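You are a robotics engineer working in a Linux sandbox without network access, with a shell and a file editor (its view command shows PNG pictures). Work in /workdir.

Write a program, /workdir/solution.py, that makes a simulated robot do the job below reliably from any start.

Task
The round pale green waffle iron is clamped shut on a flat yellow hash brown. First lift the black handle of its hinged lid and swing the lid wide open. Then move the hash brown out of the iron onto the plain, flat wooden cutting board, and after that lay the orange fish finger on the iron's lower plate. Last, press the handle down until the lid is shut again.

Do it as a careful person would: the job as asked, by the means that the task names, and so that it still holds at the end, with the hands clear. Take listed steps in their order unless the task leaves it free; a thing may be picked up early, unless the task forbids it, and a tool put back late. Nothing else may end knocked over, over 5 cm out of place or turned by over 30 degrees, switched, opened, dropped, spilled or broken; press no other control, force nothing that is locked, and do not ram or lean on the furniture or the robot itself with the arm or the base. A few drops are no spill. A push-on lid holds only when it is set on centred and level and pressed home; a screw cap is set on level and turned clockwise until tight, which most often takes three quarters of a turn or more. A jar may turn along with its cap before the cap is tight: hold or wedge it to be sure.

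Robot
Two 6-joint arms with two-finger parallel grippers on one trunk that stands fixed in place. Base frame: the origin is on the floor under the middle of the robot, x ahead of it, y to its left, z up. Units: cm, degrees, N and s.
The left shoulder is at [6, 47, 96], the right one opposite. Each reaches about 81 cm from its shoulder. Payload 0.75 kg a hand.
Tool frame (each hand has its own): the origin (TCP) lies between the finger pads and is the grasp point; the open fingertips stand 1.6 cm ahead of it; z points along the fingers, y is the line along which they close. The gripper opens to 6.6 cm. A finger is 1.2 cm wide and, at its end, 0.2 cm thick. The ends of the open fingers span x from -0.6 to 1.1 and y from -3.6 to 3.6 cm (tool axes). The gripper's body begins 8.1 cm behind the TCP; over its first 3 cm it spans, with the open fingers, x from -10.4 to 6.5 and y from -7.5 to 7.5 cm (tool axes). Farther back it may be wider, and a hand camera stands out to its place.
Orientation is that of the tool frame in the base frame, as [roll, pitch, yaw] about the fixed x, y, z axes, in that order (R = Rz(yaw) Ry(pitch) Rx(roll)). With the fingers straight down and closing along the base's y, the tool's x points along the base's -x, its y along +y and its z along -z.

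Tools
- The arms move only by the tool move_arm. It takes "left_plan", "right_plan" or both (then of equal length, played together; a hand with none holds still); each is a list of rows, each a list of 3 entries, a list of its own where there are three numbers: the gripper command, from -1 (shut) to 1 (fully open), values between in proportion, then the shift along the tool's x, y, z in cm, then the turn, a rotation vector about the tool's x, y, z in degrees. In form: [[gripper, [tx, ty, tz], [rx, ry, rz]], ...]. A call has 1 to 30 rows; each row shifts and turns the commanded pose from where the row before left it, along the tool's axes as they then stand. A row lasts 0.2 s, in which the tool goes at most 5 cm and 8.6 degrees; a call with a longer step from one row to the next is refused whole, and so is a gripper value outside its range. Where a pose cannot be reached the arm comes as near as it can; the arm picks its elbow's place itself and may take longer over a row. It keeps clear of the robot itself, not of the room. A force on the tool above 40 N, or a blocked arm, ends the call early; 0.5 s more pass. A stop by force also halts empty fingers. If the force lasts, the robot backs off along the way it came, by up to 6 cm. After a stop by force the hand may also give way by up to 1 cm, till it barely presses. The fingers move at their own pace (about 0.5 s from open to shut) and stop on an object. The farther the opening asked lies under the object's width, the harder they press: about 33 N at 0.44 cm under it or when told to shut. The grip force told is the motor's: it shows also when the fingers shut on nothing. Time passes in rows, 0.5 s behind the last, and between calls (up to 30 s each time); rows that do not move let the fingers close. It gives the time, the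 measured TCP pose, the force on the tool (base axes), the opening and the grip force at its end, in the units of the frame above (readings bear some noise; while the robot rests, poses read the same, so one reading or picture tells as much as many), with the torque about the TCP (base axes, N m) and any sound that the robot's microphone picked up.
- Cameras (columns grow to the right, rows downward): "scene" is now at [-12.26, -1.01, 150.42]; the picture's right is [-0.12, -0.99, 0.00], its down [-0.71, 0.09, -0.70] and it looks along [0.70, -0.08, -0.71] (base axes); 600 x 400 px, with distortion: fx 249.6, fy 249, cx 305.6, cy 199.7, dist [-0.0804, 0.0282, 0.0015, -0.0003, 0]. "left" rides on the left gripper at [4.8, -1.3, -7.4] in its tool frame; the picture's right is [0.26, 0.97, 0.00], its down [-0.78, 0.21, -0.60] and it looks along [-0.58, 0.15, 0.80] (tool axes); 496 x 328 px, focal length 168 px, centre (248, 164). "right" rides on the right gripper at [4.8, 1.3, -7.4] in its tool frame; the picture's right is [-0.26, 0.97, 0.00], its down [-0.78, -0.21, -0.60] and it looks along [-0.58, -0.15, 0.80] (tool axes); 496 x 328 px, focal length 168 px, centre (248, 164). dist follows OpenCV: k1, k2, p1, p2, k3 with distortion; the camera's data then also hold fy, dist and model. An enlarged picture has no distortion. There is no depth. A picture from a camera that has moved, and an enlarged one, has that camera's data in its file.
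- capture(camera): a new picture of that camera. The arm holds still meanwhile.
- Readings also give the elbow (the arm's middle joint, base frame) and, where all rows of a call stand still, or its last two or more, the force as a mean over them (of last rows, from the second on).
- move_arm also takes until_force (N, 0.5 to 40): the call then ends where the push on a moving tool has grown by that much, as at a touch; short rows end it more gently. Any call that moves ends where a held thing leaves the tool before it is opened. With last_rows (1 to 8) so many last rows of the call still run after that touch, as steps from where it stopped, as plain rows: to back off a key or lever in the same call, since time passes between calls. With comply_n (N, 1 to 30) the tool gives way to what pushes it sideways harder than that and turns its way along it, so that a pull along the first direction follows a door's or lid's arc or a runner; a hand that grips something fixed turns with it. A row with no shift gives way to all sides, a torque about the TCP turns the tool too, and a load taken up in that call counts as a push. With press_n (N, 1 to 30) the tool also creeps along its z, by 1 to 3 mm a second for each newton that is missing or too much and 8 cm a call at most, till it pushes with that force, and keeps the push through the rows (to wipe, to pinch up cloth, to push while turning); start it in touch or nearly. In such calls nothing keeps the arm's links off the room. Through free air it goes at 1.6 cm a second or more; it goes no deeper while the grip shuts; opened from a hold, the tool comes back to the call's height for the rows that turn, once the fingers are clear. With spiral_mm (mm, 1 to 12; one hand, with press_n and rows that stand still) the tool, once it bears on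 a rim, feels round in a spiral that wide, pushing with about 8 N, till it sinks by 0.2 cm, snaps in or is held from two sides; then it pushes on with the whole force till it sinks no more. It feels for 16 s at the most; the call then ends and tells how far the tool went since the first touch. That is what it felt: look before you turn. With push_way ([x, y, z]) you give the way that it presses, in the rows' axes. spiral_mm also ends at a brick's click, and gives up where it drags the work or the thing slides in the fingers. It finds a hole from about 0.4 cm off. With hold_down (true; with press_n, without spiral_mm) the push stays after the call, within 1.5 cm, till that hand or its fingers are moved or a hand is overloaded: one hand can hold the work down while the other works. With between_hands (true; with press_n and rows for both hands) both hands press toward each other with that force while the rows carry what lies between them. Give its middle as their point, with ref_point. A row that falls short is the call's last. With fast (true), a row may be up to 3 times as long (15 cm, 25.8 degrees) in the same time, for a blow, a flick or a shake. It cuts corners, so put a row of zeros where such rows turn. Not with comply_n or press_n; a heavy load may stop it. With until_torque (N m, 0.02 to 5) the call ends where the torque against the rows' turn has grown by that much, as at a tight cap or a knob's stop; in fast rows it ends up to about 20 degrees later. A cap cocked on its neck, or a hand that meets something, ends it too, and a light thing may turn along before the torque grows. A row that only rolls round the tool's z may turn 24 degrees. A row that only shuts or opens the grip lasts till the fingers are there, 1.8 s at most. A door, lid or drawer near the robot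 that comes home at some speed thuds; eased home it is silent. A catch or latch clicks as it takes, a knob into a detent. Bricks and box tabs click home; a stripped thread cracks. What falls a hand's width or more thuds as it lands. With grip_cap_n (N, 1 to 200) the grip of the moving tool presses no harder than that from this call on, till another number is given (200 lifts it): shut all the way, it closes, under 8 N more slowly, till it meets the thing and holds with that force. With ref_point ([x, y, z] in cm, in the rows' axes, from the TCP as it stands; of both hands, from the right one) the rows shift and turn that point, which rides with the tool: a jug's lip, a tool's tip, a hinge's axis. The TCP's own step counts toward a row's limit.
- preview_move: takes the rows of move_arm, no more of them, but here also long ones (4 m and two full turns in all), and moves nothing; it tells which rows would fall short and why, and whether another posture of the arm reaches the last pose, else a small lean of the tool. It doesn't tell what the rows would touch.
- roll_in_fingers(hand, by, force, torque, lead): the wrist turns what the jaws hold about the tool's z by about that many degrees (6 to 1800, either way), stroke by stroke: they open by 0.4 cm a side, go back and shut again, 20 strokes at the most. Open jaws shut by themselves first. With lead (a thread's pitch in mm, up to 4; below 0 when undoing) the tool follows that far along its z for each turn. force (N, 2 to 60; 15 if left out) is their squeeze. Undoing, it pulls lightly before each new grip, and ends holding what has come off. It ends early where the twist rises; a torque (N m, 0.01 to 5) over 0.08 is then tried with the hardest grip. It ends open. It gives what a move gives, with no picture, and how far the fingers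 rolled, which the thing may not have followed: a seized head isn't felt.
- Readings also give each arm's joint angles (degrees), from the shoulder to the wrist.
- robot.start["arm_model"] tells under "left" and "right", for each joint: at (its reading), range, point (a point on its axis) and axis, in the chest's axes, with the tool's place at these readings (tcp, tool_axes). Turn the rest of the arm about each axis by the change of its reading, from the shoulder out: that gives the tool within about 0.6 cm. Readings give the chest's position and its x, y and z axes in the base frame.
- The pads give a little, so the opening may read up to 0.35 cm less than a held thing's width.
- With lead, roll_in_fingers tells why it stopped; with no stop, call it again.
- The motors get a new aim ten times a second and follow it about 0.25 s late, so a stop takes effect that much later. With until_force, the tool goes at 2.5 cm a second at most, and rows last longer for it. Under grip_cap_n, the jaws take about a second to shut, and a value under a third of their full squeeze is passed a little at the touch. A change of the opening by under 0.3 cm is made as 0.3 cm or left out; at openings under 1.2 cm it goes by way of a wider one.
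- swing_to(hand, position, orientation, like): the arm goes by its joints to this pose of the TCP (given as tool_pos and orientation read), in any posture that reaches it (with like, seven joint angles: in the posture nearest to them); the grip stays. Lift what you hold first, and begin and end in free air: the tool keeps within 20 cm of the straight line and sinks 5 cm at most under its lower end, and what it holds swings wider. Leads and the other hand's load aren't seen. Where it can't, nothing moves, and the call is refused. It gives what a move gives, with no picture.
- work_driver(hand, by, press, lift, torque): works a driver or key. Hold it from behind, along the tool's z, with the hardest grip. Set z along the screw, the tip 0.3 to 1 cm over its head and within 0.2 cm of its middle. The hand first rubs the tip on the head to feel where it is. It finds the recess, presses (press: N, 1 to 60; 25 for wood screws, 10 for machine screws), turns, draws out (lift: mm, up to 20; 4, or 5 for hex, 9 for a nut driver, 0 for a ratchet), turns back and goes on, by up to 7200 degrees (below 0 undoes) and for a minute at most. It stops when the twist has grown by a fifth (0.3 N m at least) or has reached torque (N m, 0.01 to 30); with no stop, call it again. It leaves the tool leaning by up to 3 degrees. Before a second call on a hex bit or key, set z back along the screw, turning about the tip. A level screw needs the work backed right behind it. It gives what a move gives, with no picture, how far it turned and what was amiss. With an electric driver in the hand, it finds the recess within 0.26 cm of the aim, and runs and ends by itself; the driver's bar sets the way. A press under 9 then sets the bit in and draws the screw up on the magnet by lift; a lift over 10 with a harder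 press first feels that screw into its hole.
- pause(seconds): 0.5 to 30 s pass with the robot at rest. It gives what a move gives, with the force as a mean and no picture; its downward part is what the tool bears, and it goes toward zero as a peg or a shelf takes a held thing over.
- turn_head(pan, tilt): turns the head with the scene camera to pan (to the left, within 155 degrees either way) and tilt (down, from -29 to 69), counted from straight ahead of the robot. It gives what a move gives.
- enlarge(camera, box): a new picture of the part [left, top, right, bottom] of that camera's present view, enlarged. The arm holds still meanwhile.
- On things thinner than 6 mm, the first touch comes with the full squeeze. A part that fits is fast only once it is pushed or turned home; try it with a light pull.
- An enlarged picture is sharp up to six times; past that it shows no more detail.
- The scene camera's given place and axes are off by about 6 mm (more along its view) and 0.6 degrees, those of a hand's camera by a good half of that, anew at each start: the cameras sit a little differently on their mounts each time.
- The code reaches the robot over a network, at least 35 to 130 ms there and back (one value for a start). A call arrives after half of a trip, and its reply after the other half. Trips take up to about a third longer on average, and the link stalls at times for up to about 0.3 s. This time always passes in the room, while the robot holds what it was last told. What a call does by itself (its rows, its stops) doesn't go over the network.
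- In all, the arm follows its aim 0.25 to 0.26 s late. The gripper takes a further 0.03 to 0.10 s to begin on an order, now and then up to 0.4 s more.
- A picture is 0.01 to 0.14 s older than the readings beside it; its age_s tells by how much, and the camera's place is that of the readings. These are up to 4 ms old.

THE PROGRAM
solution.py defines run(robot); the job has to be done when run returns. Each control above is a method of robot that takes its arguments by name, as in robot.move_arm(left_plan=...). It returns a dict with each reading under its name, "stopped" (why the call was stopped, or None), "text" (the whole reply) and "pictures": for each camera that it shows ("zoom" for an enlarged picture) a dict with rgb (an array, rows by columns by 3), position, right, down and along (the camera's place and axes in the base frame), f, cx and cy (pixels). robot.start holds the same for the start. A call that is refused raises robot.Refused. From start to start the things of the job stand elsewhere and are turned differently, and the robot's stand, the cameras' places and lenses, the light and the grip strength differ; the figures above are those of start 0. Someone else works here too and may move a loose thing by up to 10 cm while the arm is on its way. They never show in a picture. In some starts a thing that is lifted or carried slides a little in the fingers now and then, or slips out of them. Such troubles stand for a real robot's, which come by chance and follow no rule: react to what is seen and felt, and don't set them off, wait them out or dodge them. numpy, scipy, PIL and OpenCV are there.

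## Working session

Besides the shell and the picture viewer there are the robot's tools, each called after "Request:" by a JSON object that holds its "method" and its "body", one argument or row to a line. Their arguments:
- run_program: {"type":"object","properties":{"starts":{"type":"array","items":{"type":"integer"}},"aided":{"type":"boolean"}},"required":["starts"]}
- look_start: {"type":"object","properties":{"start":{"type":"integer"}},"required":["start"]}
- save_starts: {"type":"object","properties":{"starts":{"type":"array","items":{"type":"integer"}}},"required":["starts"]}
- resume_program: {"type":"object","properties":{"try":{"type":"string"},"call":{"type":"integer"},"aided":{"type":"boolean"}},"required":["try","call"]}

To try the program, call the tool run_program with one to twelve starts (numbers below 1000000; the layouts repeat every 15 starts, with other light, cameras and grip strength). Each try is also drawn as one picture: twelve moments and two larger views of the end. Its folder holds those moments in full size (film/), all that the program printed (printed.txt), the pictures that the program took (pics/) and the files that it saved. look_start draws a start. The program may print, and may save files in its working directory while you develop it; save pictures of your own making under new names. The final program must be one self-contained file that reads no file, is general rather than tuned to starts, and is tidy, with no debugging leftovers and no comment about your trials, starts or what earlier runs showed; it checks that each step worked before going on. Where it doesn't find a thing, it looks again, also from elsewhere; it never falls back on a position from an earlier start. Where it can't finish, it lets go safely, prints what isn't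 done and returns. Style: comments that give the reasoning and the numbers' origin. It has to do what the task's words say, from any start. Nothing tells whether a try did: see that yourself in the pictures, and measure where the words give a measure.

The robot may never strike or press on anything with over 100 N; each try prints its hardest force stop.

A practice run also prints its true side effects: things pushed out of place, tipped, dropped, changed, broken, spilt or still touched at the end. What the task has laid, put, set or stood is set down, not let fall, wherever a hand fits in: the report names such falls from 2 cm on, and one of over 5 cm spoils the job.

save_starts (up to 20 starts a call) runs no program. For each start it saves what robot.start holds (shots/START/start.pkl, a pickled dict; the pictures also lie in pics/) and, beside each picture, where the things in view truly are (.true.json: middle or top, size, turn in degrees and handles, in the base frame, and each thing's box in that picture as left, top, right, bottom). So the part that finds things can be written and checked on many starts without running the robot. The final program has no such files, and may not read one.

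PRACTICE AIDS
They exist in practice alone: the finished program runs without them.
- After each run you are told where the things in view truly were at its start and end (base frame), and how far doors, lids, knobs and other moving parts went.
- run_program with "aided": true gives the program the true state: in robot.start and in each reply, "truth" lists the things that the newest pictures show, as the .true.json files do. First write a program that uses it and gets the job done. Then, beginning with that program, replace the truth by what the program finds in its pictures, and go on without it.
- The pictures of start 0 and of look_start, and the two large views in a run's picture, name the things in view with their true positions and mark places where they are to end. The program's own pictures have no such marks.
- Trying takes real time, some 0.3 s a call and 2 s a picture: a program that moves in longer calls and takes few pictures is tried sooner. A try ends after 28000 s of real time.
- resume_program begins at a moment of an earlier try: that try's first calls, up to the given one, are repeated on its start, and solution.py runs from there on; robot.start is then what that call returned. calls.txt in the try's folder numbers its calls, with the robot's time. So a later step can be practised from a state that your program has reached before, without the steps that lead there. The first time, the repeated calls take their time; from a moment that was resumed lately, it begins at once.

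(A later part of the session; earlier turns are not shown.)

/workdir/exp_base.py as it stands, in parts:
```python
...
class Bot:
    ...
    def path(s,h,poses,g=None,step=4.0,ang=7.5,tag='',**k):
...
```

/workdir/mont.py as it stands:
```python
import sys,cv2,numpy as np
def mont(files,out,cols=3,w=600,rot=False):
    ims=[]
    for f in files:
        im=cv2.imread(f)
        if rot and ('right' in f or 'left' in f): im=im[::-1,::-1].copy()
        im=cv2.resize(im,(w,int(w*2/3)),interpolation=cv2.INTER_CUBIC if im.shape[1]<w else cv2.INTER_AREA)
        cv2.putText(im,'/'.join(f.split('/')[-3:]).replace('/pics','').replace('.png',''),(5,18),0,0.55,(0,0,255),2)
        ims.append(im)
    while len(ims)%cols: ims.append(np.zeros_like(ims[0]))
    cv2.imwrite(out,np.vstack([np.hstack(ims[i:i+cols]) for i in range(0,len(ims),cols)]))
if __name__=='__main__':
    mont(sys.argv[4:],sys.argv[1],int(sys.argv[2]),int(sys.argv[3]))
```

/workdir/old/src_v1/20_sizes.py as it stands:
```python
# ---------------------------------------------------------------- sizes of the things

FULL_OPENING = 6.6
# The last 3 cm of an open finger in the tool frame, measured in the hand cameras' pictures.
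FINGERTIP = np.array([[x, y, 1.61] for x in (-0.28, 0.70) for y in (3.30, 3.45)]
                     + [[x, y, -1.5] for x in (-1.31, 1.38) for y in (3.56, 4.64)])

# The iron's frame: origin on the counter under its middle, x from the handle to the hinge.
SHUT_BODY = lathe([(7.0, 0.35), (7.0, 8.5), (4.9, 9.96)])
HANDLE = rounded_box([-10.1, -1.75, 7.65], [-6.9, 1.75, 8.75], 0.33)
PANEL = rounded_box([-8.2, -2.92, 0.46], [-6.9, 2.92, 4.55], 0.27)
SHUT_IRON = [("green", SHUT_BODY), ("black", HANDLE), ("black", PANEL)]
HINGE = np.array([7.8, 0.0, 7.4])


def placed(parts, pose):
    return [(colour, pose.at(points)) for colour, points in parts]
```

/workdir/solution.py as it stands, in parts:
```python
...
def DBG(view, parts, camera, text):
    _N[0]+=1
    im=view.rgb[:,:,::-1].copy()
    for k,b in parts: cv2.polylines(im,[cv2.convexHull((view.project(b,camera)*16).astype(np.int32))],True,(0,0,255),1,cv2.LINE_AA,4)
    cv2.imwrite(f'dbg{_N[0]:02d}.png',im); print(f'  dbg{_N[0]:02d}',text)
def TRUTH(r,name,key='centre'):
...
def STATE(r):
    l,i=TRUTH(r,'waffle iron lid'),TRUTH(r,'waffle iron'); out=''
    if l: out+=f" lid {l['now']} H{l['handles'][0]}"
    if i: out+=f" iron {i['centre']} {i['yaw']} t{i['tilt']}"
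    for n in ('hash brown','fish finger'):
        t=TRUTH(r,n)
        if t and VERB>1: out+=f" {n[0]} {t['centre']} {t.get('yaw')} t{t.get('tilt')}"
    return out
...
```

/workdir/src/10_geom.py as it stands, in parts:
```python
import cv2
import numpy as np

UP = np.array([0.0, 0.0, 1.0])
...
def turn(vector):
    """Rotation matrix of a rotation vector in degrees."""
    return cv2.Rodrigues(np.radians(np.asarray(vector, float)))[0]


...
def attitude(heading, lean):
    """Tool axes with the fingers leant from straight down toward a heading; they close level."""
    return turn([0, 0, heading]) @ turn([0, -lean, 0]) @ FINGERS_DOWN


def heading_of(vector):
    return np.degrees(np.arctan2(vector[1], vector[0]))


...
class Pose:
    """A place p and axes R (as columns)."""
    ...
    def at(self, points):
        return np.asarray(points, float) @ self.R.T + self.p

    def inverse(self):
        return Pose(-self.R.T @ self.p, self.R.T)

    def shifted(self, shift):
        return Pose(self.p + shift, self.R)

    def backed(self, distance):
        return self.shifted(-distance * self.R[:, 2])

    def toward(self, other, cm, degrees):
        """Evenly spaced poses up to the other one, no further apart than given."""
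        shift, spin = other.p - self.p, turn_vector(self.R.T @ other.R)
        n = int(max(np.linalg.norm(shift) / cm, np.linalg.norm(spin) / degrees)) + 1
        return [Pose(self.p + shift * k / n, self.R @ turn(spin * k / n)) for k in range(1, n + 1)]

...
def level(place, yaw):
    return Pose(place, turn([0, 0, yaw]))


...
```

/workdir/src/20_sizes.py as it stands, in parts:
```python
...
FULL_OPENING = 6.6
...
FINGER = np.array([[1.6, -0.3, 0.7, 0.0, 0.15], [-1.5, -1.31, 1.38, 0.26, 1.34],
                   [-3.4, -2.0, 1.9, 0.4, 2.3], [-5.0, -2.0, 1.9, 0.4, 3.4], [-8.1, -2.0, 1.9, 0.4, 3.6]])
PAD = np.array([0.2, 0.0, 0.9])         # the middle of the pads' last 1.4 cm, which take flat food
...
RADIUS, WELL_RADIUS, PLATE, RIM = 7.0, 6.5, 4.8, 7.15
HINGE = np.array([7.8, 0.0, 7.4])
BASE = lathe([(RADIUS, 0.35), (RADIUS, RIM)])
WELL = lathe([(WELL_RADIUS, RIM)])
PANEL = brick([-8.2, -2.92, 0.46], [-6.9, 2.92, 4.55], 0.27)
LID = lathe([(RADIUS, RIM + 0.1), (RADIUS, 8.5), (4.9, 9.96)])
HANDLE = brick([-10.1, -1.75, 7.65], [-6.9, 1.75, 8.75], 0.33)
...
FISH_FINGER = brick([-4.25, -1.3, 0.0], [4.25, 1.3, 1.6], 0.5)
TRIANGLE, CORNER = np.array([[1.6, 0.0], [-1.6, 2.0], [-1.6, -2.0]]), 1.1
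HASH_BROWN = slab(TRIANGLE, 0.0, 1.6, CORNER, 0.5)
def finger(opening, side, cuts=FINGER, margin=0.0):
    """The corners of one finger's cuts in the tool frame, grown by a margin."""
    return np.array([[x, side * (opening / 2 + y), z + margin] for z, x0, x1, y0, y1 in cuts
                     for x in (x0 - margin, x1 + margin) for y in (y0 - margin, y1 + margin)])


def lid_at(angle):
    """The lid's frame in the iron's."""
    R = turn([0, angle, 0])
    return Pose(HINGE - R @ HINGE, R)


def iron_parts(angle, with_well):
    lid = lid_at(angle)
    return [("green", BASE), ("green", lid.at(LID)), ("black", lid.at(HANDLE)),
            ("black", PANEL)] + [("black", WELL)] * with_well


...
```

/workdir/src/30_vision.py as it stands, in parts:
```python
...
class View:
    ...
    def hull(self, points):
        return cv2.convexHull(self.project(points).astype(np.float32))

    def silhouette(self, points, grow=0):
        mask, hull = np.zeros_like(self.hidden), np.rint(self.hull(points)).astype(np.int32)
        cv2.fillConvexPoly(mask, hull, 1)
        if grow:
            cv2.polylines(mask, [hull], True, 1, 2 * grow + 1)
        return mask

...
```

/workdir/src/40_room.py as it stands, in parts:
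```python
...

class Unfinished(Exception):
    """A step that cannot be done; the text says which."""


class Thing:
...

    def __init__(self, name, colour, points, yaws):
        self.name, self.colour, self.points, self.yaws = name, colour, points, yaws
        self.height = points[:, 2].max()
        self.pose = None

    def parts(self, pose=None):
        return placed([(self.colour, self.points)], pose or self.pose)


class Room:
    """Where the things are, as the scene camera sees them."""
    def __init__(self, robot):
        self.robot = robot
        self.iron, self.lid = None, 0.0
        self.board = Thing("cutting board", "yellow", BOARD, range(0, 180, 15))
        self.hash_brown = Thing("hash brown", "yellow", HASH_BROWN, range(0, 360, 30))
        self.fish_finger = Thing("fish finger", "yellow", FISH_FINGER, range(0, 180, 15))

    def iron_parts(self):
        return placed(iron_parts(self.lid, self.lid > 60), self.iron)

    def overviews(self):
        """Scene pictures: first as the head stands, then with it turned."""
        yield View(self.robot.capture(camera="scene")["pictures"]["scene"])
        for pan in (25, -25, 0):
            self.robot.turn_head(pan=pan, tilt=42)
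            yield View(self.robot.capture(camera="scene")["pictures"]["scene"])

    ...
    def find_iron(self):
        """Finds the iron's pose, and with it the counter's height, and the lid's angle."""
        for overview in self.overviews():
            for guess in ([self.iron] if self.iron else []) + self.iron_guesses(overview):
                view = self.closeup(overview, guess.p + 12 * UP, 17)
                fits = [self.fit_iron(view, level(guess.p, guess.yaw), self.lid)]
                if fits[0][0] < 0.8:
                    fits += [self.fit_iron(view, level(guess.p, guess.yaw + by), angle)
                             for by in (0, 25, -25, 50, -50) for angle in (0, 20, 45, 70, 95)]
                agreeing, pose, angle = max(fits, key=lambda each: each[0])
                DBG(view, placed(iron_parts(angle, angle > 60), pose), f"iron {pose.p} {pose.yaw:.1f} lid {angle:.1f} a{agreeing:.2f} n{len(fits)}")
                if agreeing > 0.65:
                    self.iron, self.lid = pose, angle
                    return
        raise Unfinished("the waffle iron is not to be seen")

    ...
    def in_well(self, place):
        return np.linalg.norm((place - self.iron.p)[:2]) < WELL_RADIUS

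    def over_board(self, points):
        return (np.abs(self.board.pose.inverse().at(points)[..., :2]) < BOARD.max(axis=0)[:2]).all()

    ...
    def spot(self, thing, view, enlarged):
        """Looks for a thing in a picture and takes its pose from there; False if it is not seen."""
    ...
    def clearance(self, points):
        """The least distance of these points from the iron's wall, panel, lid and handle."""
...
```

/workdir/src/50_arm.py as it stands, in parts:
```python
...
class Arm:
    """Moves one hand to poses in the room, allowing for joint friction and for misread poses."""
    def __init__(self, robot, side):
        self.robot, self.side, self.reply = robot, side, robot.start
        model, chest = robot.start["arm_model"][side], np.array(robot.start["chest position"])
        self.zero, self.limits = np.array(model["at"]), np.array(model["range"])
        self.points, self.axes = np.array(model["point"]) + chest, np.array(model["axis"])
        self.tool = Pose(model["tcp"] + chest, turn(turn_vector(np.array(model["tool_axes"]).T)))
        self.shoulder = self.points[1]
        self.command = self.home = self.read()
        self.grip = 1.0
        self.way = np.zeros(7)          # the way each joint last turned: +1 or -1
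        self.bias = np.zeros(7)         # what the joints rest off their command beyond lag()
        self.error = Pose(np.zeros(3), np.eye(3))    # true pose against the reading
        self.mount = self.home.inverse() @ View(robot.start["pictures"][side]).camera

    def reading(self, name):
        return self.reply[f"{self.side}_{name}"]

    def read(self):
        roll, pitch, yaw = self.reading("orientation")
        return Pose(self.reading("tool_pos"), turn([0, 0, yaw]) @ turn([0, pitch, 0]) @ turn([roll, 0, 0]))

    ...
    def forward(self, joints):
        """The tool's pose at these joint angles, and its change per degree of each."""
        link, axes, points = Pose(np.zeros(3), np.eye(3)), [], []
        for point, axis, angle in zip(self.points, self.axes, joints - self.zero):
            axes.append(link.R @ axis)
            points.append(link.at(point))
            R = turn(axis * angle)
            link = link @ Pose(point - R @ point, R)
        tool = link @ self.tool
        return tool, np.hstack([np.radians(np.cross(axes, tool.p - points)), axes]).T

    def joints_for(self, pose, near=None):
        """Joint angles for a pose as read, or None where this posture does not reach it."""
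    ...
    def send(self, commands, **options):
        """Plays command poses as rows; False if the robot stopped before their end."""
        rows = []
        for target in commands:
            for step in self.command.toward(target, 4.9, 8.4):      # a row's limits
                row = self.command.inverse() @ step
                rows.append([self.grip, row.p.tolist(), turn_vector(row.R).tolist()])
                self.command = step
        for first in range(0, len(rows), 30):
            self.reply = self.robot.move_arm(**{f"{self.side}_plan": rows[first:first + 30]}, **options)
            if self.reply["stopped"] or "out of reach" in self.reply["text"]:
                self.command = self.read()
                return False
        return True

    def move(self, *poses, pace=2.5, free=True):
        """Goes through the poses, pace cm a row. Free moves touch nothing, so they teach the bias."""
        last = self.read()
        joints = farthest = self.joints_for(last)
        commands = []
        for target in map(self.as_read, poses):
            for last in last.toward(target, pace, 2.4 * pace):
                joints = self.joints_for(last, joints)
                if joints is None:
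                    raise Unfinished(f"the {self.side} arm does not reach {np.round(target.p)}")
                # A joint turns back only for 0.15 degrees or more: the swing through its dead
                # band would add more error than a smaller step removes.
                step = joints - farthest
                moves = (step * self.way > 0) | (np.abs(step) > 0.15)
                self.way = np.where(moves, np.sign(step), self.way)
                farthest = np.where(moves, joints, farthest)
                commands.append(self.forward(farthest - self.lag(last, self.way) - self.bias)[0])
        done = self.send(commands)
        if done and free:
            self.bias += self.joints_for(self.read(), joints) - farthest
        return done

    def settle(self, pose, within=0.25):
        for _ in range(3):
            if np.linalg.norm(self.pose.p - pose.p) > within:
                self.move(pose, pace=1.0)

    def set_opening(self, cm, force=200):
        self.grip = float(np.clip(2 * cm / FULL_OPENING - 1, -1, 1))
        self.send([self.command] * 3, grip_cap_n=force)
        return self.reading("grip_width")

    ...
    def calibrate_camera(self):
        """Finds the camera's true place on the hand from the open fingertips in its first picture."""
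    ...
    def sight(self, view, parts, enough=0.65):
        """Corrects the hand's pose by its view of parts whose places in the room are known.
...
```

```bash
cd /workdir && python3 - <<'EOF'
s=open('src/20_sizes.py').read()
s=s.replace('''def lid_at(angle):''','''def hand_points(opening):
    """Points on the fingers' edges and in the rail, the mount, the camera and the wrist behind."""
    cuts = np.column_stack([np.interp(np.arange(-1.6, 8.1, 0.4), -FINGER[:, 0], each) for each in FINGER.T])
    blocks = (([-2.8, -7.5, -11.5], [2.8, 7.5, -8.1]), ([-10.4, -2.3, -13.0], [-2.0, 2.3, -8.1]),
              ([3.5, -2.6, -10.0], [6.2, 2.6, -6.8]), ([-4.5, -4.5, -24.0], [4.5, 4.5, -12.0]))
    return np.vstack([finger(opening, side, cuts) for side in (1, -1)]
                     + [list(product(*np.linspace(low, high, 6).T)) for low, high in blocks])


def across_triangle(k):
    """The hash brown is held between a corner and the side opposite: middle, side's heading, width."""
    corner, a, b = np.roll(TRIANGLE, k, axis=0)
    foot = a + (b - a) * ((corner - a) @ (b - a)) / ((b - a) @ (b - a))
    return (corner + foot) / 2, heading_of(b - a), np.linalg.norm(corner - foot) + 2 * CORNER


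def lid_at(angle):''')
open('src/20_sizes.py','w').write(s)
s=open('src/10_geom.py').read()
s=s.replace("import cv2\n","from itertools import product\n\nimport cv2\n")
s=s.replace('''    def backed(self, distance):
        return self.shifted(-distance * self.R[:, 2])''','''    def raised(self, height):
        return self.shifted(height * UP)

    def backed(self, distance):
        return self.shifted(-distance * self.R[:, 2])''')
open('src/10_geom.py','w').write(s)
s=open('src/40_room.py').read()
s=s.replace('''    def __init__(self, name, colour, points, yaws):
        self.name, self.colour, self.points, self.yaws = name, colour, points, yaws
''','''    def __init__(self, name, colour, points, yaws, holds=()):
        self.name, self.colour, self.points, self.yaws, self.holds = name, colour, points, yaws, holds
''').replace('''HASH_BROWN, range(0, 360, 30))''','''HASH_BROWN, range(0, 360, 30),
                                [across_triangle(k) for k in range(3)])''').replace('''FISH_FINGER, range(0, 180, 15))''','''FISH_FINGER, range(0, 180, 15),
                                 [((x, 0.0), 0.0, 2.6) for x in (0.0, -1.2, 1.2)])''')
s=s.replace('''class Unfinished(Exception):
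    """A step that cannot be done; the text says which."""
''','''class Missed(Exception):
    """A try at a step went wrong; the text says how."""


class Unfinished(Exception):
    """A step cannot be done; the text says why."""
''')
open('src/40_room.py','w').write(s)
s=open('src/50_arm.py').read()
s=s.replace('raise Unfinished(f"the {self.side} arm does not reach','raise Missed(f"the {self.side} arm does not reach')
s=s.replace('''        self.grip = 1.0
''','''        self.grip, self.out = 1.0, False
''')
s=s.replace('''        done = self.send(commands)
        if done and free:
            self.bias += self.joints_for(self.read(), joints) - farthest
        return done
''','''        self.out = True
        self.send(commands)
        if free:
            self.bias += self.joints_for(self.read(), joints) - farthest
''')
s=s.replace('''"""Plays command poses as rows; False if the robot stopped before their end."""''','''"""Plays command poses as rows."""''')
s=s.replace('''                self.command = self.read()
                return False
        return True
''','''                self.command = self.read()
            if self.reply["stopped"]:
                raise Missed(f"the {self.side} arm stopped: {self.reply['stopped']}")
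''')
s=s.replace('''    def set_opening(''','''    def withdraw(self):
        """Eases off what the fingers touch, backs out along them and goes home."""
        if self.out:
            free = self.pose.raised(0.7)
            self.move(free, free.backed(7), pace=1.2, free=False)
            self.move(free.backed(9).raised(4), self.home, pace=3.5)
            self.out = False

    def set_opening(''')
open('src/50_arm.py','w').write(s)
EOF
cat > src/60_job.py <<'EOF'
# ---------------------------------------------------------------- the job

WIDE_OPEN = 98.0        # degrees; the lid's stop is at 100, and pushing on it would rock the iron
FOOD_GRIP = 4.5         # N; soft food dents from 7 N on, and the first touch overshoots a little


def at_handle(iron, angle, side):
    """The hand round the handle at a lid angle, coming from the iron's left (+1) or right (-1).
    It leans down at first, to keep its body off the counter, and ends turned toward its shoulder."""
    lid, share = lid_at(angle), np.clip(angle / 100, 0, 1)
    z = attitude(-side * (75 - 20 * share ** 2), 70 + 18 * share)[:, 2]
    x = -side * np.cross(lid.R[:, 2], z)
    x /= np.linalg.norm(x)
    return iron @ Pose(lid.at([-9.0, side * 1.0, 8.2]), np.column_stack([x, np.cross(z, x), z]))


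def on_panel(iron, side):
    """The shut fingers' tip on the top of the control panel, under the handle and off the switch."""
    R = attitude(-side * 66, 48) @ turn([0, 0, -side * 40])
    return iron @ Pose([-7.7, side * 2.2, PANEL[:, 2].max()] - R @ [0.6, 0, 1.6], R)


class Job:
    def __init__(self, robot):
        self.room = Room(robot)
        self.arms = {1: Arm(robot, "left"), -1: Arm(robot, "right")}
        for arm in self.arms.values():
            arm.calibrate_camera()

    def persist(self, reached, attempt, tries=5):
        """Looks, and tries again until a step is seen to be done."""
        while not reached():
            tries -= 1
            if tries < 0:
                raise Unfinished("it failed at every try")
            try:
                attempt()
            except Missed as miss:
                print(f"Trying again: {miss}")
            for arm in self.arms.values():
                arm.withdraw()

    def find(self, thing):
        room = self.room
        if not any(room.spot(thing, view, enlarged=True) for view in room.overviews()):
            raise Unfinished(f"the {thing.name} is not to be seen")

    def sight_iron(self, arm, *poses):
        """Closes in on the iron, and makes sure at each pose that it is still there."""
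        for pose in poses:
            arm.move(pose)
            if not arm.sight(arm.look(), self.room.iron_parts()):
                raise Missed("the iron is not where it was")

    # ---- the lid

    def lid_angle(self):
        self.room.find_iron()
        return self.room.lid

    def lifting_side(self):
        """The side whose arm follows the handle more easily while the other holds the base."""
        def ease(side):
            arc = [at_handle(self.room.iron, angle, side) for angle in (0, 50, WIDE_OPEN)]
            return min([self.arms[side].ease(pose) for pose in arc]
                       + [self.arms[-side].ease(on_panel(self.room.iron, -side))])

        return max(self.arms, key=ease)

    def near_handle(self, side):
        """Brings the fingers up beside the handle. They will only cage it, with 1.5 cm of play:
        a firm pinch would drag the light iron along with every error of the arm."""
        arm, cage = self.arms[side], at_handle(self.room.iron, self.room.lid, side)
        arm.set_opening(3.2)
        self.sight_iron(arm, cage.backed(11).raised(4), cage.backed(4))
        arm.settle(cage.backed(4))
        return cage

    def swing(self, side, start, end):
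        angles = np.linspace(start, end, int(abs(end - start) / 4) + 2)
        self.arms[side].move(*[at_handle(self.room.iron, angle, side) for angle in angles], pace=1.5, free=False)

    def open_lid(self):
        """The catch holds more than the iron weighs, so one hand holds the base down. The arms
        give about 1 cm for 4 N; both lean in by turns, the holder ahead, until the handle rises."""
        side = self.lifting_side()
        lifter, holder, press = self.arms[side], self.arms[-side], on_panel(self.room.iron, -side)
        cage = self.near_handle(side)
        holder.set_opening(0.0)
        self.sight_iron(holder, press.backed(9).raised(3), press.backed(2).raised(1))
        holder.settle(press.backed(2).raised(1))
        holder.move(press.raised(0.7), pace=0.8)
        holder.settle(press.raised(0.7))
        holder.move(press.raised(-2), pace=0.5, free=False)
        lifter.move(cage, pace=0.8)
        lifter.settle(cage)
        for angle in self.room.lid + np.arange(4, 33, 2):
            if abs(holder.pose.p[2] - press.p[2]) > 0.8:
                break
            if lifter.pose.p[2] - cage.p[2] > 2.2 or self.room.lid > 10:
                holder.move(press.raised(-2), pace=0.5, free=False)
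                self.swing(side, angle, WIDE_OPEN)
                lifter.withdraw()
                return
            holder.move(press.raised(-1.2 - 0.25 * angle), pace=0.5, free=False)
            lifter.move(at_handle(self.room.iron, angle, side), pace=0.5, free=False)
        lifter.move(cage, pace=0.8, free=False)
        raise Missed("the catch did not let go while the base was held down")

    def shut_lid(self):
        """Swings the lid down and presses the handle, 2 N more at each step, until the catch clicks."""
        side = self.lifting_side()
        arm, cage = self.arms[side], self.near_handle(side)
        arm.move(cage, pace=0.8)
        self.swing(side, self.room.lid, 0)
        shut = at_handle(self.room.iron, 0, side)
        for depth in np.arange(0.5, 7, 0.5):
            if "click" in arm.reply["text"] or arm.pose.p[2] < shut.p[2] - 1.2:
                break
            arm.move(shut.raised(-depth), pace=0.5, free=False)

    # ---- the food

    def lies_on_board(self):
        room = self.room
        self.find(room.board)
        self.find(room.hash_brown)
        return room.over_board(room.hash_brown.pose.at(HASH_BROWN))

    def lies_on_plate(self):
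        room = self.room
        room.find_iron()
        self.find(room.fish_finger)
        return all(map(room.in_well, room.fish_finger.pose.at(FISH_FINGER)))

    def way_in(self, grasp):
        """Two poses to look from, along the fingers, and one with their tips just over the food."""
        return [grasp.backed(11).raised(3), grasp.backed(5).raised(1.5), grasp.raised(2.2), grasp]

    def way_over(self, grasp, release):
        """Up until the food clears the iron's rim by 2 cm, across to look at the goal, and down."""
        def high(pose, least):
            return pose.raised(max(least, self.room.iron.p[2] + RIM + 3.8 - pose.p[2]))

        return [high(grasp, 3), high(release.backed(7), 1), release.raised(3), release]

    def plan(self, food, goal):
        """The arm and grip that take the food to the goal with most reach and room to spare.
        The hand must lean toward the far goal, so it already leans as much when it grips."""
        def spare(arm, poses, points):
            ease = min(map(arm.ease, poses))
            if ease < -0.5:
                return ease
            way = [step for a, b in zip(poses, poses[1:]) for step in a.toward(b, 3, 10)]
            return min([ease] + [self.room.clearance(step.at(points)) / 0.8 for step in way])

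        best = (-0.5, None)
        for arm, (middle, heading, width), back, lean in product(
                self.arms.values(), food.holds, (0, 180), range(25, 51, 5)):
            R = attitude(heading + back, lean)
            grip = Pose(np.r_[middle, 1.15] - R @ PAD, R)
            grasp, points = food.pose @ grip, hand_points(min(width + 1.6, FULL_OPENING))
            # An off-centre grip lets the food droop, and a steep lean brings the camera low.
            cost = 0.2 * np.linalg.norm(middle) + 0.002 * lean
            picking = min(spare(arm, self.way_in(grasp), points), 1.2) - cost
            for off in (0, 20, -20, 40, -40) * int(picking > best[0]):
                release = level(goal, heading_of(goal - arm.shoulder) + off - heading - back) @ grip
                score = min(picking, spare(arm, self.way_over(grasp, release), points) - cost)
                if score > best[0]:
                    best = (score, (arm, grip, width, release))
        if best[1] is None:
            raise Unfinished(f"no hand has a way to carry the {food.name}")
        DBGPLAN(best, food)
        return best[1]

    def pick(self, arm, food, grip, width):
        room, opening = self.room, min(width + 1.6, FULL_OPENING)
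        far, near, above, grasp = self.way_in(food.pose @ grip)
        arm.set_opening(opening)
        for pose in (far, near):
            arm.move(pose)
            view = arm.look()
            if room.in_well(food.pose.p):
                if not arm.sight(view, room.iron_parts()):
                    raise Missed("the iron is not where it was")
                view.hidden |= 1 - cv2.erode(view.silhouette(room.iron.at(WELL)), np.ones((5, 5)))
            if not arm.sight(view, food.parts()):
                raise Missed(f"the {food.name} is not where it was")
        arm.move(above, pace=1.2)
        arm.settle(above, 0.15)
        arm.move(grasp, pace=0.5, free=False)
        if abs(arm.set_opening(0.0, FOOD_GRIP) - width) > 0.6:
            arm.set_opening(opening)
            raise Missed(f"the fingers did not close on the {food.name}")

    def transfer(self, food, goal, landmarks):
        arm, grip, width, release = self.plan(food, goal)
        grasp = food.pose @ grip
        lifted, look, above, _ = self.way_over(grasp, release)
        self.pick(arm, food, grip, width)
        try:
            arm.move(lifted, pace=1.2)
            arm.move(look, pace=2)
            view = arm.look()
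            view.hidden |= view.silhouette((arm.pose @ grip.inverse()).at(food.points), 10)
            if not arm.sight(view, landmarks):
                arm.move(lifted, pace=2)
                arm.move(grasp, pace=1, free=False)
                raise Missed(f"the place for the {food.name} is not where it was")
            arm.move(above, pace=1.2)
            arm.settle(above)
            arm.move(release.raised(-0.15), pace=0.5, free=False)
        finally:
            arm.set_opening(min(width + 1.2, FULL_OPENING))

    def take_out_hash_brown(self):
        board = self.room.board
        self.transfer(self.room.hash_brown, board.pose.p + board.height * UP, board.parts())

    def lay_in_fish_finger(self):
        room = self.room
        self.transfer(room.fish_finger, room.iron.p + PLATE * UP, room.iron_parts())


def run(robot):
    job = Job(robot)
    steps = [("open the lid", lambda: job.lid_angle() > 88, job.open_lid),
             ("move the hash brown onto the board", job.lies_on_board, job.take_out_hash_brown),
             ("lay the fish finger on the plate", job.lies_on_plate, job.lay_in_fish_finger),
             ("shut the lid", lambda: job.lid_angle() < 1.0, job.shut_lid)]
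    for k, (_, reached, attempt) in enumerate(steps):
        try:
            job.persist(reached, attempt)
        except (Unfinished, Missed, robot.Refused) as trouble:
            print(f"Not done: {'; '.join(step[0] for step in steps[k:])} ({trouble})")
            return
    print("Done.")
EOF
cat > src/dbg.py <<'EOF'


import pickle
np.set_printoptions(precision=2, suppress=True, linewidth=200)
_N=[0]
def DBG(view, parts, text):
    if text.startswith('cal'): return
    _N[0]+=1
    im=view.rgb[:,:,::-1].copy(); im[view.hidden>0]=im[view.hidden>0]*0.7+np.array([60,0,0])
    for k,b in parts: cv2.polylines(im,[(view.hull(b)*16).astype(np.int32)],True,(0,0,255),1,cv2.LINE_AA,4)
    cv2.putText(im,text[-50:],(3,im.shape[0]-6),0,0.45,(0,255,255),1)
    cv2.imwrite(f'dbg{_N[0]:02d}.png',im); print(f'  dbg{_N[0]:02d}',text)
def DBGPLAN(best,food):
    sc,(arm,grip,width,release)=best; g=food.pose@grip
    print(f'  plan {food.name} {arm.side} score {sc:.2f} heading {heading_of(g.R[:,2]):.0f} -> {heading_of(release.R[:,2]):.0f} lean {np.degrees(np.arccos(-g.R[2,2])):.0f} pad {grip.at(PAD)} width {width:.2f}')
def TRUTH(r,name,key='centre'):
    return next((t for t in r.get('truth',[]) if t['name']==name and key in t),None)
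def STATE(r):
    l,i=TRUTH(r,'waffle iron lid'),TRUTH(r,'waffle iron'); out=''
    if l: out+=f" lid {l['now']}"
    if i: out+=f" iron {i['centre']} {i['yaw']} t{i['tilt']}"
    for n in ('hash brown','fish finger'):
        t=TRUTH(r,n)
        if t: out+=f" {n[0]} {t['centre']} {t.get('yaw')} t{t.get('tilt')}"
    return out
_send=Arm.send
def send(self,commands,**o):
    try: _send(self,commands,**o)
    finally:
        r=self.reply; q=self.reading('joint angles')
        extra=[l[:150] for l in r['text'].split('\n') if any(w in l for w in ('reach','sound','click','thud','hear'))]
        print(f"{r['t']:.1f} {self.side[0]} p{self.pose.p} c-r{self.command.p-self.read().p} F{np.linalg.norm(self.reading('wrist_force')):.0f} w{self.reading('grip_width')}/{self.reading('grip_force')} q {q[3]:.0f} {q[4]:.0f} {q[5]:.0f}{STATE(r)}",r['stopped'] or '',*extra)
Arm.send=send
EOF
cat > build.sh <<'EOF'
#!/bin/sh
cd /workdir; cat src/10_geom.py src/20_sizes.py src/30_vision.py src/40_room.py src/50_arm.py src/60_job.py src/dbg.py > solution.py
EOF
chmod +x build.sh; ./build.sh
cat > tmp/tplan.py <<'EOF'
import sys,time,json,pickle,glob; sys.path.insert(0,'/workdir')
exec(open('solution.py').read())
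class R_: pass
rb=R_(); rb.start=pickle.load(open('shots/0/start.pkl','rb')); job=Job(rb); room=job.room
for s in range(15):
    T=json.load(open(f'shots/{s}/pics/000_scene.true.json'))['things']; g=lambda n:next(t for t in T if t['name']==n and 'centre' in t)
    room.iron=level(np.array(g('waffle iron lid')['pivot'])-HINGE,0); room.lid=98
    room.board.pose=level(list(g('small wooden board')['centre'][:2])+[91],0)
    room.hash_brown.pose=room.iron@level([0.1,0,PLATE],0)
    room.fish_finger.pose=level(list(g('fish finger')['centre'][:2])+[91],g('fish finger')['yaw'])
    print(s,job.lifting_side(),g('fish finger')['centre'],g('fish finger')['yaw']); t0=time.time()
    for food,goal in ((room.hash_brown,room.board.pose.p+1.2*UP),(room.fish_finger,room.iron.p+PLATE*UP))[0 if s in (0,1,9) else 1:]:
        try: job.plan(food,goal)
        except Unfinished as e: print(e)
    print('   time',round(time.time()-t0,1))
EOF
python3 tmp/tplan.py
```

```text
0 1 [44.1, -13.3, 91.8] 79.0
  plan hash brown left score 0.51 heading -90 -> -32 lean 40 pad [0.   0.   1.15] width 5.40
  plan fish finger right score 1.12 heading 79 -> 50 lean 40 pad [0.   0.   1.15] width 2.60
   time 4.5
1 1 [33.1, -7.0, 91.8] -142.0
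  plan hash brown left score 0.73 heading -32 -> -27 lean 25 pad [-0.7  -0.56  1.15] width 5.59
  plan fish finger right score 0.90 heading 38 -> 53 lean 45 pad [0.   0.   1.15] width 2.60
   time 5.0
2 1 [31.8, -7.3, 91.8] 93.0
  plan fish finger left score 1.14 heading -87 -> -48 lean 30 pad [0.   0.   1.15] width 2.60
   time 1.8
3 1 [41.3, -9.9, 91.8] -173.0
  plan fish finger right score 1.12 heading 7 -> 50 lean 40 pad [0.   0.   1.15] width 2.60
   time 2.4
4 1 [39.4, -12.8, 91.8] 30.0
  plan fish finger right score 1.12 heading 30 -> 50 lean 40 pad [0.   0.   1.15] width 2.60
   time 2.4
5 1 [34.8, -10.6, 91.8] 121.0
  plan fish finger left score 1.12 heading -59 -> -48 lean 40 pad [0.   0.   1.15] width 2.60
   time 1.9
6 1 [43.1, -8.6, 91.8] 178.0
  plan fish finger right score 0.90 heading -2 -> 70 lean 45 pad [0.   0.   1.15] width 2.60
   time 2.6
7 1 [51.6, -12.9, 91.8] 87.0
  plan fish finger right score 1.12 heading 87 -> 50 lean 40 pad [0.   0.   1.15] width 2.60
   time 2.5
8 1 [34.7, -15.0, 91.8] -14.0
  plan fish finger right score 1.12 heading -14 -> 50 lean 40 pad [0.   0.   1.15] width 2.60
   time 2.1
9 -1 [45.2, -18.5, 91.8] 50.0
  plan hash brown left score -0.30 heading -32 -> -34 lean 45 pad [-0.7  -0.56  1.15] width 5.59
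  plan fish finger right score 1.13 heading 50 -> 44 lean 35 pad [0.   0.   1.15] width 2.60
   time 5.6
10 1 [33.2, -5.0, 91.8] -41.0
  plan fish finger left score 1.15 heading -41 -> -44 lean 25 pad [0.   0.   1.15] width 2.60
   time 1.4
11 1 [41.9, -13.7, 91.8] -58.0
  plan fish finger right score 1.12 heading 122 -> 50 lean 40 pad [0.   0.   1.15] width 2.60
   time 2.0
12 1 [52.1, -13.3, 91.8] 115.0
no hand has a way to carry the fish finger
   time 2.2
13 1 [49.9, -12.7, 91.8] -23.0
  plan fish finger right score 0.42 heading -23 -> 50 lean 30 pad [0.   0.   1.15] width 2.60
   time 2.2
14 1 [34.4, -6.0, 91.8] 130.0
  plan fish finger left score 1.14 heading -50 -> -44 lean 30 pad [0.   0.   1.15] width 2.60
   time 1.6
```

Request:
{"method": "run_program", "body": {
  "starts": [0,1],
  "aided": true
}}

```text
start 0: the program crashed; ended at 0 s after 2 calls; force stops 0; side effects: none; picture: runs/011_start0/film.png
truly, at the start (base frame, cm): waffle iron lid middle [46.8, 2.0, 99.5], turned to -0.0 degrees (shut 0.0, open 100.0); small wooden board top [44.0, 23.0, 92.2], turned 0.0 degrees; fish finger middle [44.1, -13.3, 91.8], turned 79.0 degrees; small wooden board middle [44.0, 23.0, 91.6], turned 0.0 degrees; juice glass middle [63.0, 59.0, 95.3], turned -90.0 degrees
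truly, at the end (base frame, cm): waffle iron lid middle [46.8, 2.0, 99.5], turned to -0.0 degrees (shut 0.0, open 100.0); small wooden board top [44.0, 23.0, 92.2], turned 0.0 degrees; fish finger middle [44.1, -13.3, 91.8], turned 79.0 degrees; small wooden board middle [44.0, 23.0, 91.6], turned 0.0 degrees; juice glass middle [63.0, 59.0, 95.3], turned -90.0 degrees
truly, parts that move: waffle iron lid turns from 0 (shut) to 100 (open) degrees: -0 at the start, -0 to -0 on the way, -0 at the end
Traceback (most recent call last):
  File "solution.py", line 875, in run
    job.persist(reached, attempt)
    ~~~~~~~~~~~^^^^^^^^^^^^^^^^^^
  File "solution.py", line 674, in persist
    while not reached():
              ~~~~~~~^^
  File "solution.py", line 869, in <lambda>
    steps = [("open the lid", lambda: job.lid_angle() > 88, job.open_lid),
                                      ~~~~~~~~~~~~~^^
  File "solution.py", line 700, in lid_angle
    self.room.find_iron()
    ~~~~~~~~~~~~~~~~~~~^^
  File "solution.py", line 383, in find_iron
    DBG(view, placed(iron_parts(angle, angle > 60), pose), f"iron {pose.p} {pose.yaw:.1f} lid {angle:.1f} a{agreeing:.2f} n{len(fits)}")
                     ~~~~~~~~~~^^^^^^^^^^^^^^^^^^^
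  File "solution.py", line 149, in iron_parts
    ("black", PANEL)] + [("black", WELL)] * with_well
                        ~~~~~~~~~~~~~~~~~~^~~~~~~~~~~
TypeError: can't multiply sequence by non-int of type 'numpy.bool'

start 1: the program crashed; ended at 0 s after 2 calls; force stops 0; side effects: none; picture: runs/011_start1/film.png
truly, at the start (base frame, cm): waffle iron lid middle [46.8, 7.0, 99.5], turned to -0.0 degrees (shut 0.0, open 100.0); small wooden board top [44.0, 28.0, 92.2], turned 0.0 degrees; fish finger middle [33.1, -7.0, 91.8], turned -142.0 degrees; small wooden board middle [44.0, 28.0, 91.6], turned 0.0 degrees; juice glass middle [63.0, 64.0, 95.3], turned -90.0 degrees
truly, at the end (base frame, cm): waffle iron lid middle [46.8, 7.0, 99.5], turned to -0.0 degrees (shut 0.0, open 100.0); small wooden board top [44.0, 28.0, 92.2], turned 0.0 degrees; fish finger middle [33.1, -7.0, 91.8], turned -142.0 degrees; small wooden board middle [44.0, 28.0, 91.6], turned 0.0 degrees; juice glass middle [63.0, 64.0, 95.3], turned -90.0 degrees
truly, parts that move: waffle iron lid turns from 0 (shut) to 100 (open) degrees: -0 at the start, -0 to -0 on the way, -0 at the end
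Traceback (most recent call last):
  File "solution.py", line 875, in run
    job.persist(reached, attempt)
    ~~~~~~~~~~~^^^^^^^^^^^^^^^^^^
  File "solution.py", line 674, in persist
    while not reached():
              ~~~~~~~^^
  File "solution.py", line 869, in <lambda>
    steps = [("open the lid", lambda: job.lid_angle() > 88, job.open_lid),
                                      ~~~~~~~~~~~~~^^
  File "solution.py", line 700, in lid_angle
    self.room.find_iron()
    ~~~~~~~~~~~~~~~~~~~^^
  File "solution.py", line 383, in find_iron
    DBG(view, placed(iron_parts(angle, angle > 60), pose), f"iron {pose.p} {pose.yaw:.1f} lid {angle:.1f} a{agreeing:.2f} n{len(fits)}")
                     ~~~~~~~~~~^^^^^^^^^^^^^^^^^^^
  File "solution.py", line 149, in iron_parts
    ("black", PANEL)] + [("black", WELL)] * with_well
                        ~~~~~~~~~~~~~~~~~~^~~~~~~~~~~
TypeError: can't multiply sequence by non-int of type 'numpy.bool'
```

```bash
cd /workdir && python3 - <<'EOF'
s=open('src/20_sizes.py').read()
s=s.replace('''    lid = lid_at(angle)
    return [("green", BASE), ("green", lid.at(LID)), ("black", lid.at(HANDLE)),
            ("black", PANEL)] + [("black", WELL)] * with_well''','''    lid = lid_at(angle)
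    parts = [("green", BASE), ("green", lid.at(LID)), ("black", lid.at(HANDLE)), ("black", PANEL)]
    return parts + [("black", WELL)] if with_well else parts''')
open('src/20_sizes.py','w').write(s)
s=open('src/60_job.py').read()
s=s.replace("for off in (0, 20, -20, 40, -40) * int(picking > best[0]):","for off in (0, 20, -20, 40, -40) if picking > best[0] else ():")
open('src/60_job.py','w').write(s)
EOF
./build.sh
```

```text
(no output)
```

Request:
{"method": "run_program", "body": {
  "starts": [0],
  "aided": true
}}

```text
start 0: the program ran to its end; ended at 71 s after 57 calls; force stops 0; side effects: none; picture: runs/012_start0/film.png
truly, at the start (base frame, cm): waffle iron lid middle [46.8, 2.0, 99.5], turned to -0.0 degrees (shut 0.0, open 100.0); small wooden board top [44.0, 23.0, 92.2], turned 0.0 degrees; fish finger middle [44.1, -13.3, 91.8], turned 79.0 degrees; small wooden board middle [44.0, 23.0, 91.6], turned 0.0 degrees; juice glass middle [63.0, 59.0, 95.3], turned -90.0 degrees
truly, at the end (base frame, cm): waffle iron lid middle [57.1, 2.0, 106.2], turned to 98.3 degrees (shut 0.0, open 100.0); hash brown middle [47.3, 2.1, 96.6], turned -90.0 degrees; small wooden board top [44.0, 23.0, 92.2], turned 0.0 degrees; fish finger middle [44.1, -13.3, 91.8], turned 79.0 degrees; waffle iron top [47.1, 2.0, 95.8], turned -90.0 degrees; small wooden board middle [44.0, 23.0, 91.6], turned 0.0 degrees; juice glass middle [63.0, 59.0, 95.3], turned -90.0 degrees
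truly, parts that move: waffle iron lid turns from 0 (shut) to 100 (open) degrees: -0 at the start, -0 to 98.3 on the way, 98.3 at the end; waffle iron switch turns from -11 (shut) to 11 (open) degrees: -11 at the start, -11 to -11 on the way, -11 at the end; baking unit top drawer slides from 0 (shut) to 370 (open) mm: 0 at the start, 0 to 0 on the way, 0 at the end; vacuum canister pump slides from 0 (shut) to 26 (open) mm: -0 at the start, -0 to -0 on the way, -0 at the end
[44.1, -13.3, 91.8] 79.0 t0 
29.6 l p[39.16  3.76 99.59] c-r[ 0.13 -0.15  3.71] F16 w3.34/3.9 q 109 102 31 lid 0.2 iron [47.0, 2.0, 94.6] -90.0 t0 f [44.1, -13.3, 91.8] 79.0 t0 
31.7 r p[40.25  0.17 96.66] c-r[ 0.08 -0.9  -3.9 ] F24 w0.0/25.6 q 98 52 18 lid 0.3 iron [47.0, 2.0, 94.6] -90.0 t0 f [44.1, -13.3, 91.8] 79.0 t0 
33.1 l p[39.29  3.8  99.68] c-r[ 0.1  -0.17  4.2 ] F16 w3.36/5.5 q 109 102 31 lid 0.6 iron [47.1, 2.0, 94.6] -90.0 t0 f [44.1, -13.3, 91.8] 79.0 t0 
35.5 r p[40.33  0.2  96.62] c-r[ 0.03 -0.94 -4.35] F25 w0.0/25.6 q 98 53 17 lid 1.1 iron [47.1, 2.0, 94.6] -90.0 t0 f [44.1, -13.3, 91.8] 79.0 t0 
37.1 l p[ 39.53   3.72 101.17] c-r[-0.03 -0.08  3.28] F11 w3.28/2.2 q 108 101 31 lid 5.8 iron [47.1, 2.0, 94.6] -90.0 t0 f [44.1, -13.3, 91.8] 79.0 t0 
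38.6 r p[40.37 -0.08 96.71] c-r[ 0.11 -0.35 -1.76] F14 w0.0/25.6 q 97 45 19 lid 6.2 iron [47.1, 2.0, 94.6] -90.0 t0 f [44.1, -13.3, 91.8] 79.0 t0 
49.0 l p[ 58.61   3.15 114.34] c-r[0.48 0.55 0.66] F17 w3.22/0.7 q 68 96 24 lid 98.1 iron [47.1, 2.0, 94.6] -90.0 t0 f [44.1, -13.3, 91.8] 79.0 t0 
51.0 l p[ 54.78   8.91 115.4 ] c-r[-0.67  0.57  2.09] F17 w3.2/0.1 q 86 105 28 lid 98.2 iron [47.1, 2.0, 94.6] -90.0 t0 f [44.1, -13.3, 91.8] 79.0 t0 
55.5 l p[ 30.13  47.15 115.99] c-r[-0.3   0.2   0.04] F13 w3.2/0.0 q 91 -2 110 lid 98.3 iron [47.1, 2.0, 94.6] -90.0 t0 f [44.1, -13.3, 91.8] 79.0 t0 
57.7 r p[ 38.1   -4.85 101.87] c-r[-0.2  -0.46  1.42] F16 w0.0/26.1 q 104 40 24 lid 98.3 iron [47.1, 2.0, 94.6] -90.0 t0 f [44.1, -13.3, 91.8] 79.0 t0 
61.3 r p[ 29.95 -46.49 115.88] c-r[ 0.18 -0.25  0.2 ] F17 w0.0/25.9 q 88 4 112 lid 98.3 f [44.1, -13.3, 91.8] 79.0 t0 
  dbg06 iron [48.14  2.58 90.38] -0.5 lid 97.5 a0.98 n26
  dbg07 cutting board [44.75 23.55 90.67] 0.1 a1.00
  dbg08 hash brown [47.49  2.26 95.2 ] -122.3 a0.59
  dbg09 hash brown [81.96 15.05 90.37] -28.7 a0.17
  dbg10 hash brown [ 45.38 -13.63  90.38] 110.4 a0.31
  dbg11 hash brown [46.9   2.71 95.19] -122.3 a0.53
  dbg12 hash brown [80.95 14.68 90.38] 89.5 a0.31
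  dbg13 hash brown [68.45 16.7  90.38] 43.3 a0.11
  dbg14 hash brown [47.82  1.95 95.2 ] -122.2 a0.58
  dbg15 hash brown [ 46.03 -12.38  90.38] -133.4 a0.32
  dbg16 hash brown [ 66.84 -74.76  90.38] -130.4 a0.18
  dbg17 hash brown [47.48  2.39 95.2 ] -122.4 a0.62
  dbg18 hash brown [81.26 15.56 90.37] 91.9 a0.23
  dbg19 hash brown [39.07 59.83 90.38] 0.0 a0.00
Not done: move the hash brown onto the board; lay the fish finger on the plate; shut the lid (the hash brown is not to be seen)
```

```bash
cd /workdir && grep dbg runs/012_start0/printed.txt | head -8; cd runs/012_start0 && python3 ../../mont.py ../../tmp/m.png 3 600 dbg01.png dbg02.png dbg03.png dbg04.png dbg05.png dbg06.png dbg07.png dbg08.png dbg17.png
```

```text
  dbg01 iron [47.93  2.57 90.53] -0.1 lid -0.2 a0.96 n1
  dbg02 sight left [ 0.89  0.63 -0.34 -0.49  0.83  1.01] 0.93
  dbg03 sight left [ 0.18  0.32 -0.01 -1.03 -0.19  0.34] 0.90
  dbg04 sight right [ 0.61  0.65 -1.3  -2.44 -0.46 -0.26] 0.95
  dbg05 sight right [-0.28 -0.04  0.2   0.3  -0.37  0.67] 0.93
  dbg06 iron [48.14  2.58 90.38] -0.5 lid 97.5 a0.98 n26
  dbg07 cutting board [44.75 23.55 90.67] 0.1 a1.00
  dbg08 hash brown [47.49  2.26 95.2 ] -122.3 a0.59
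```

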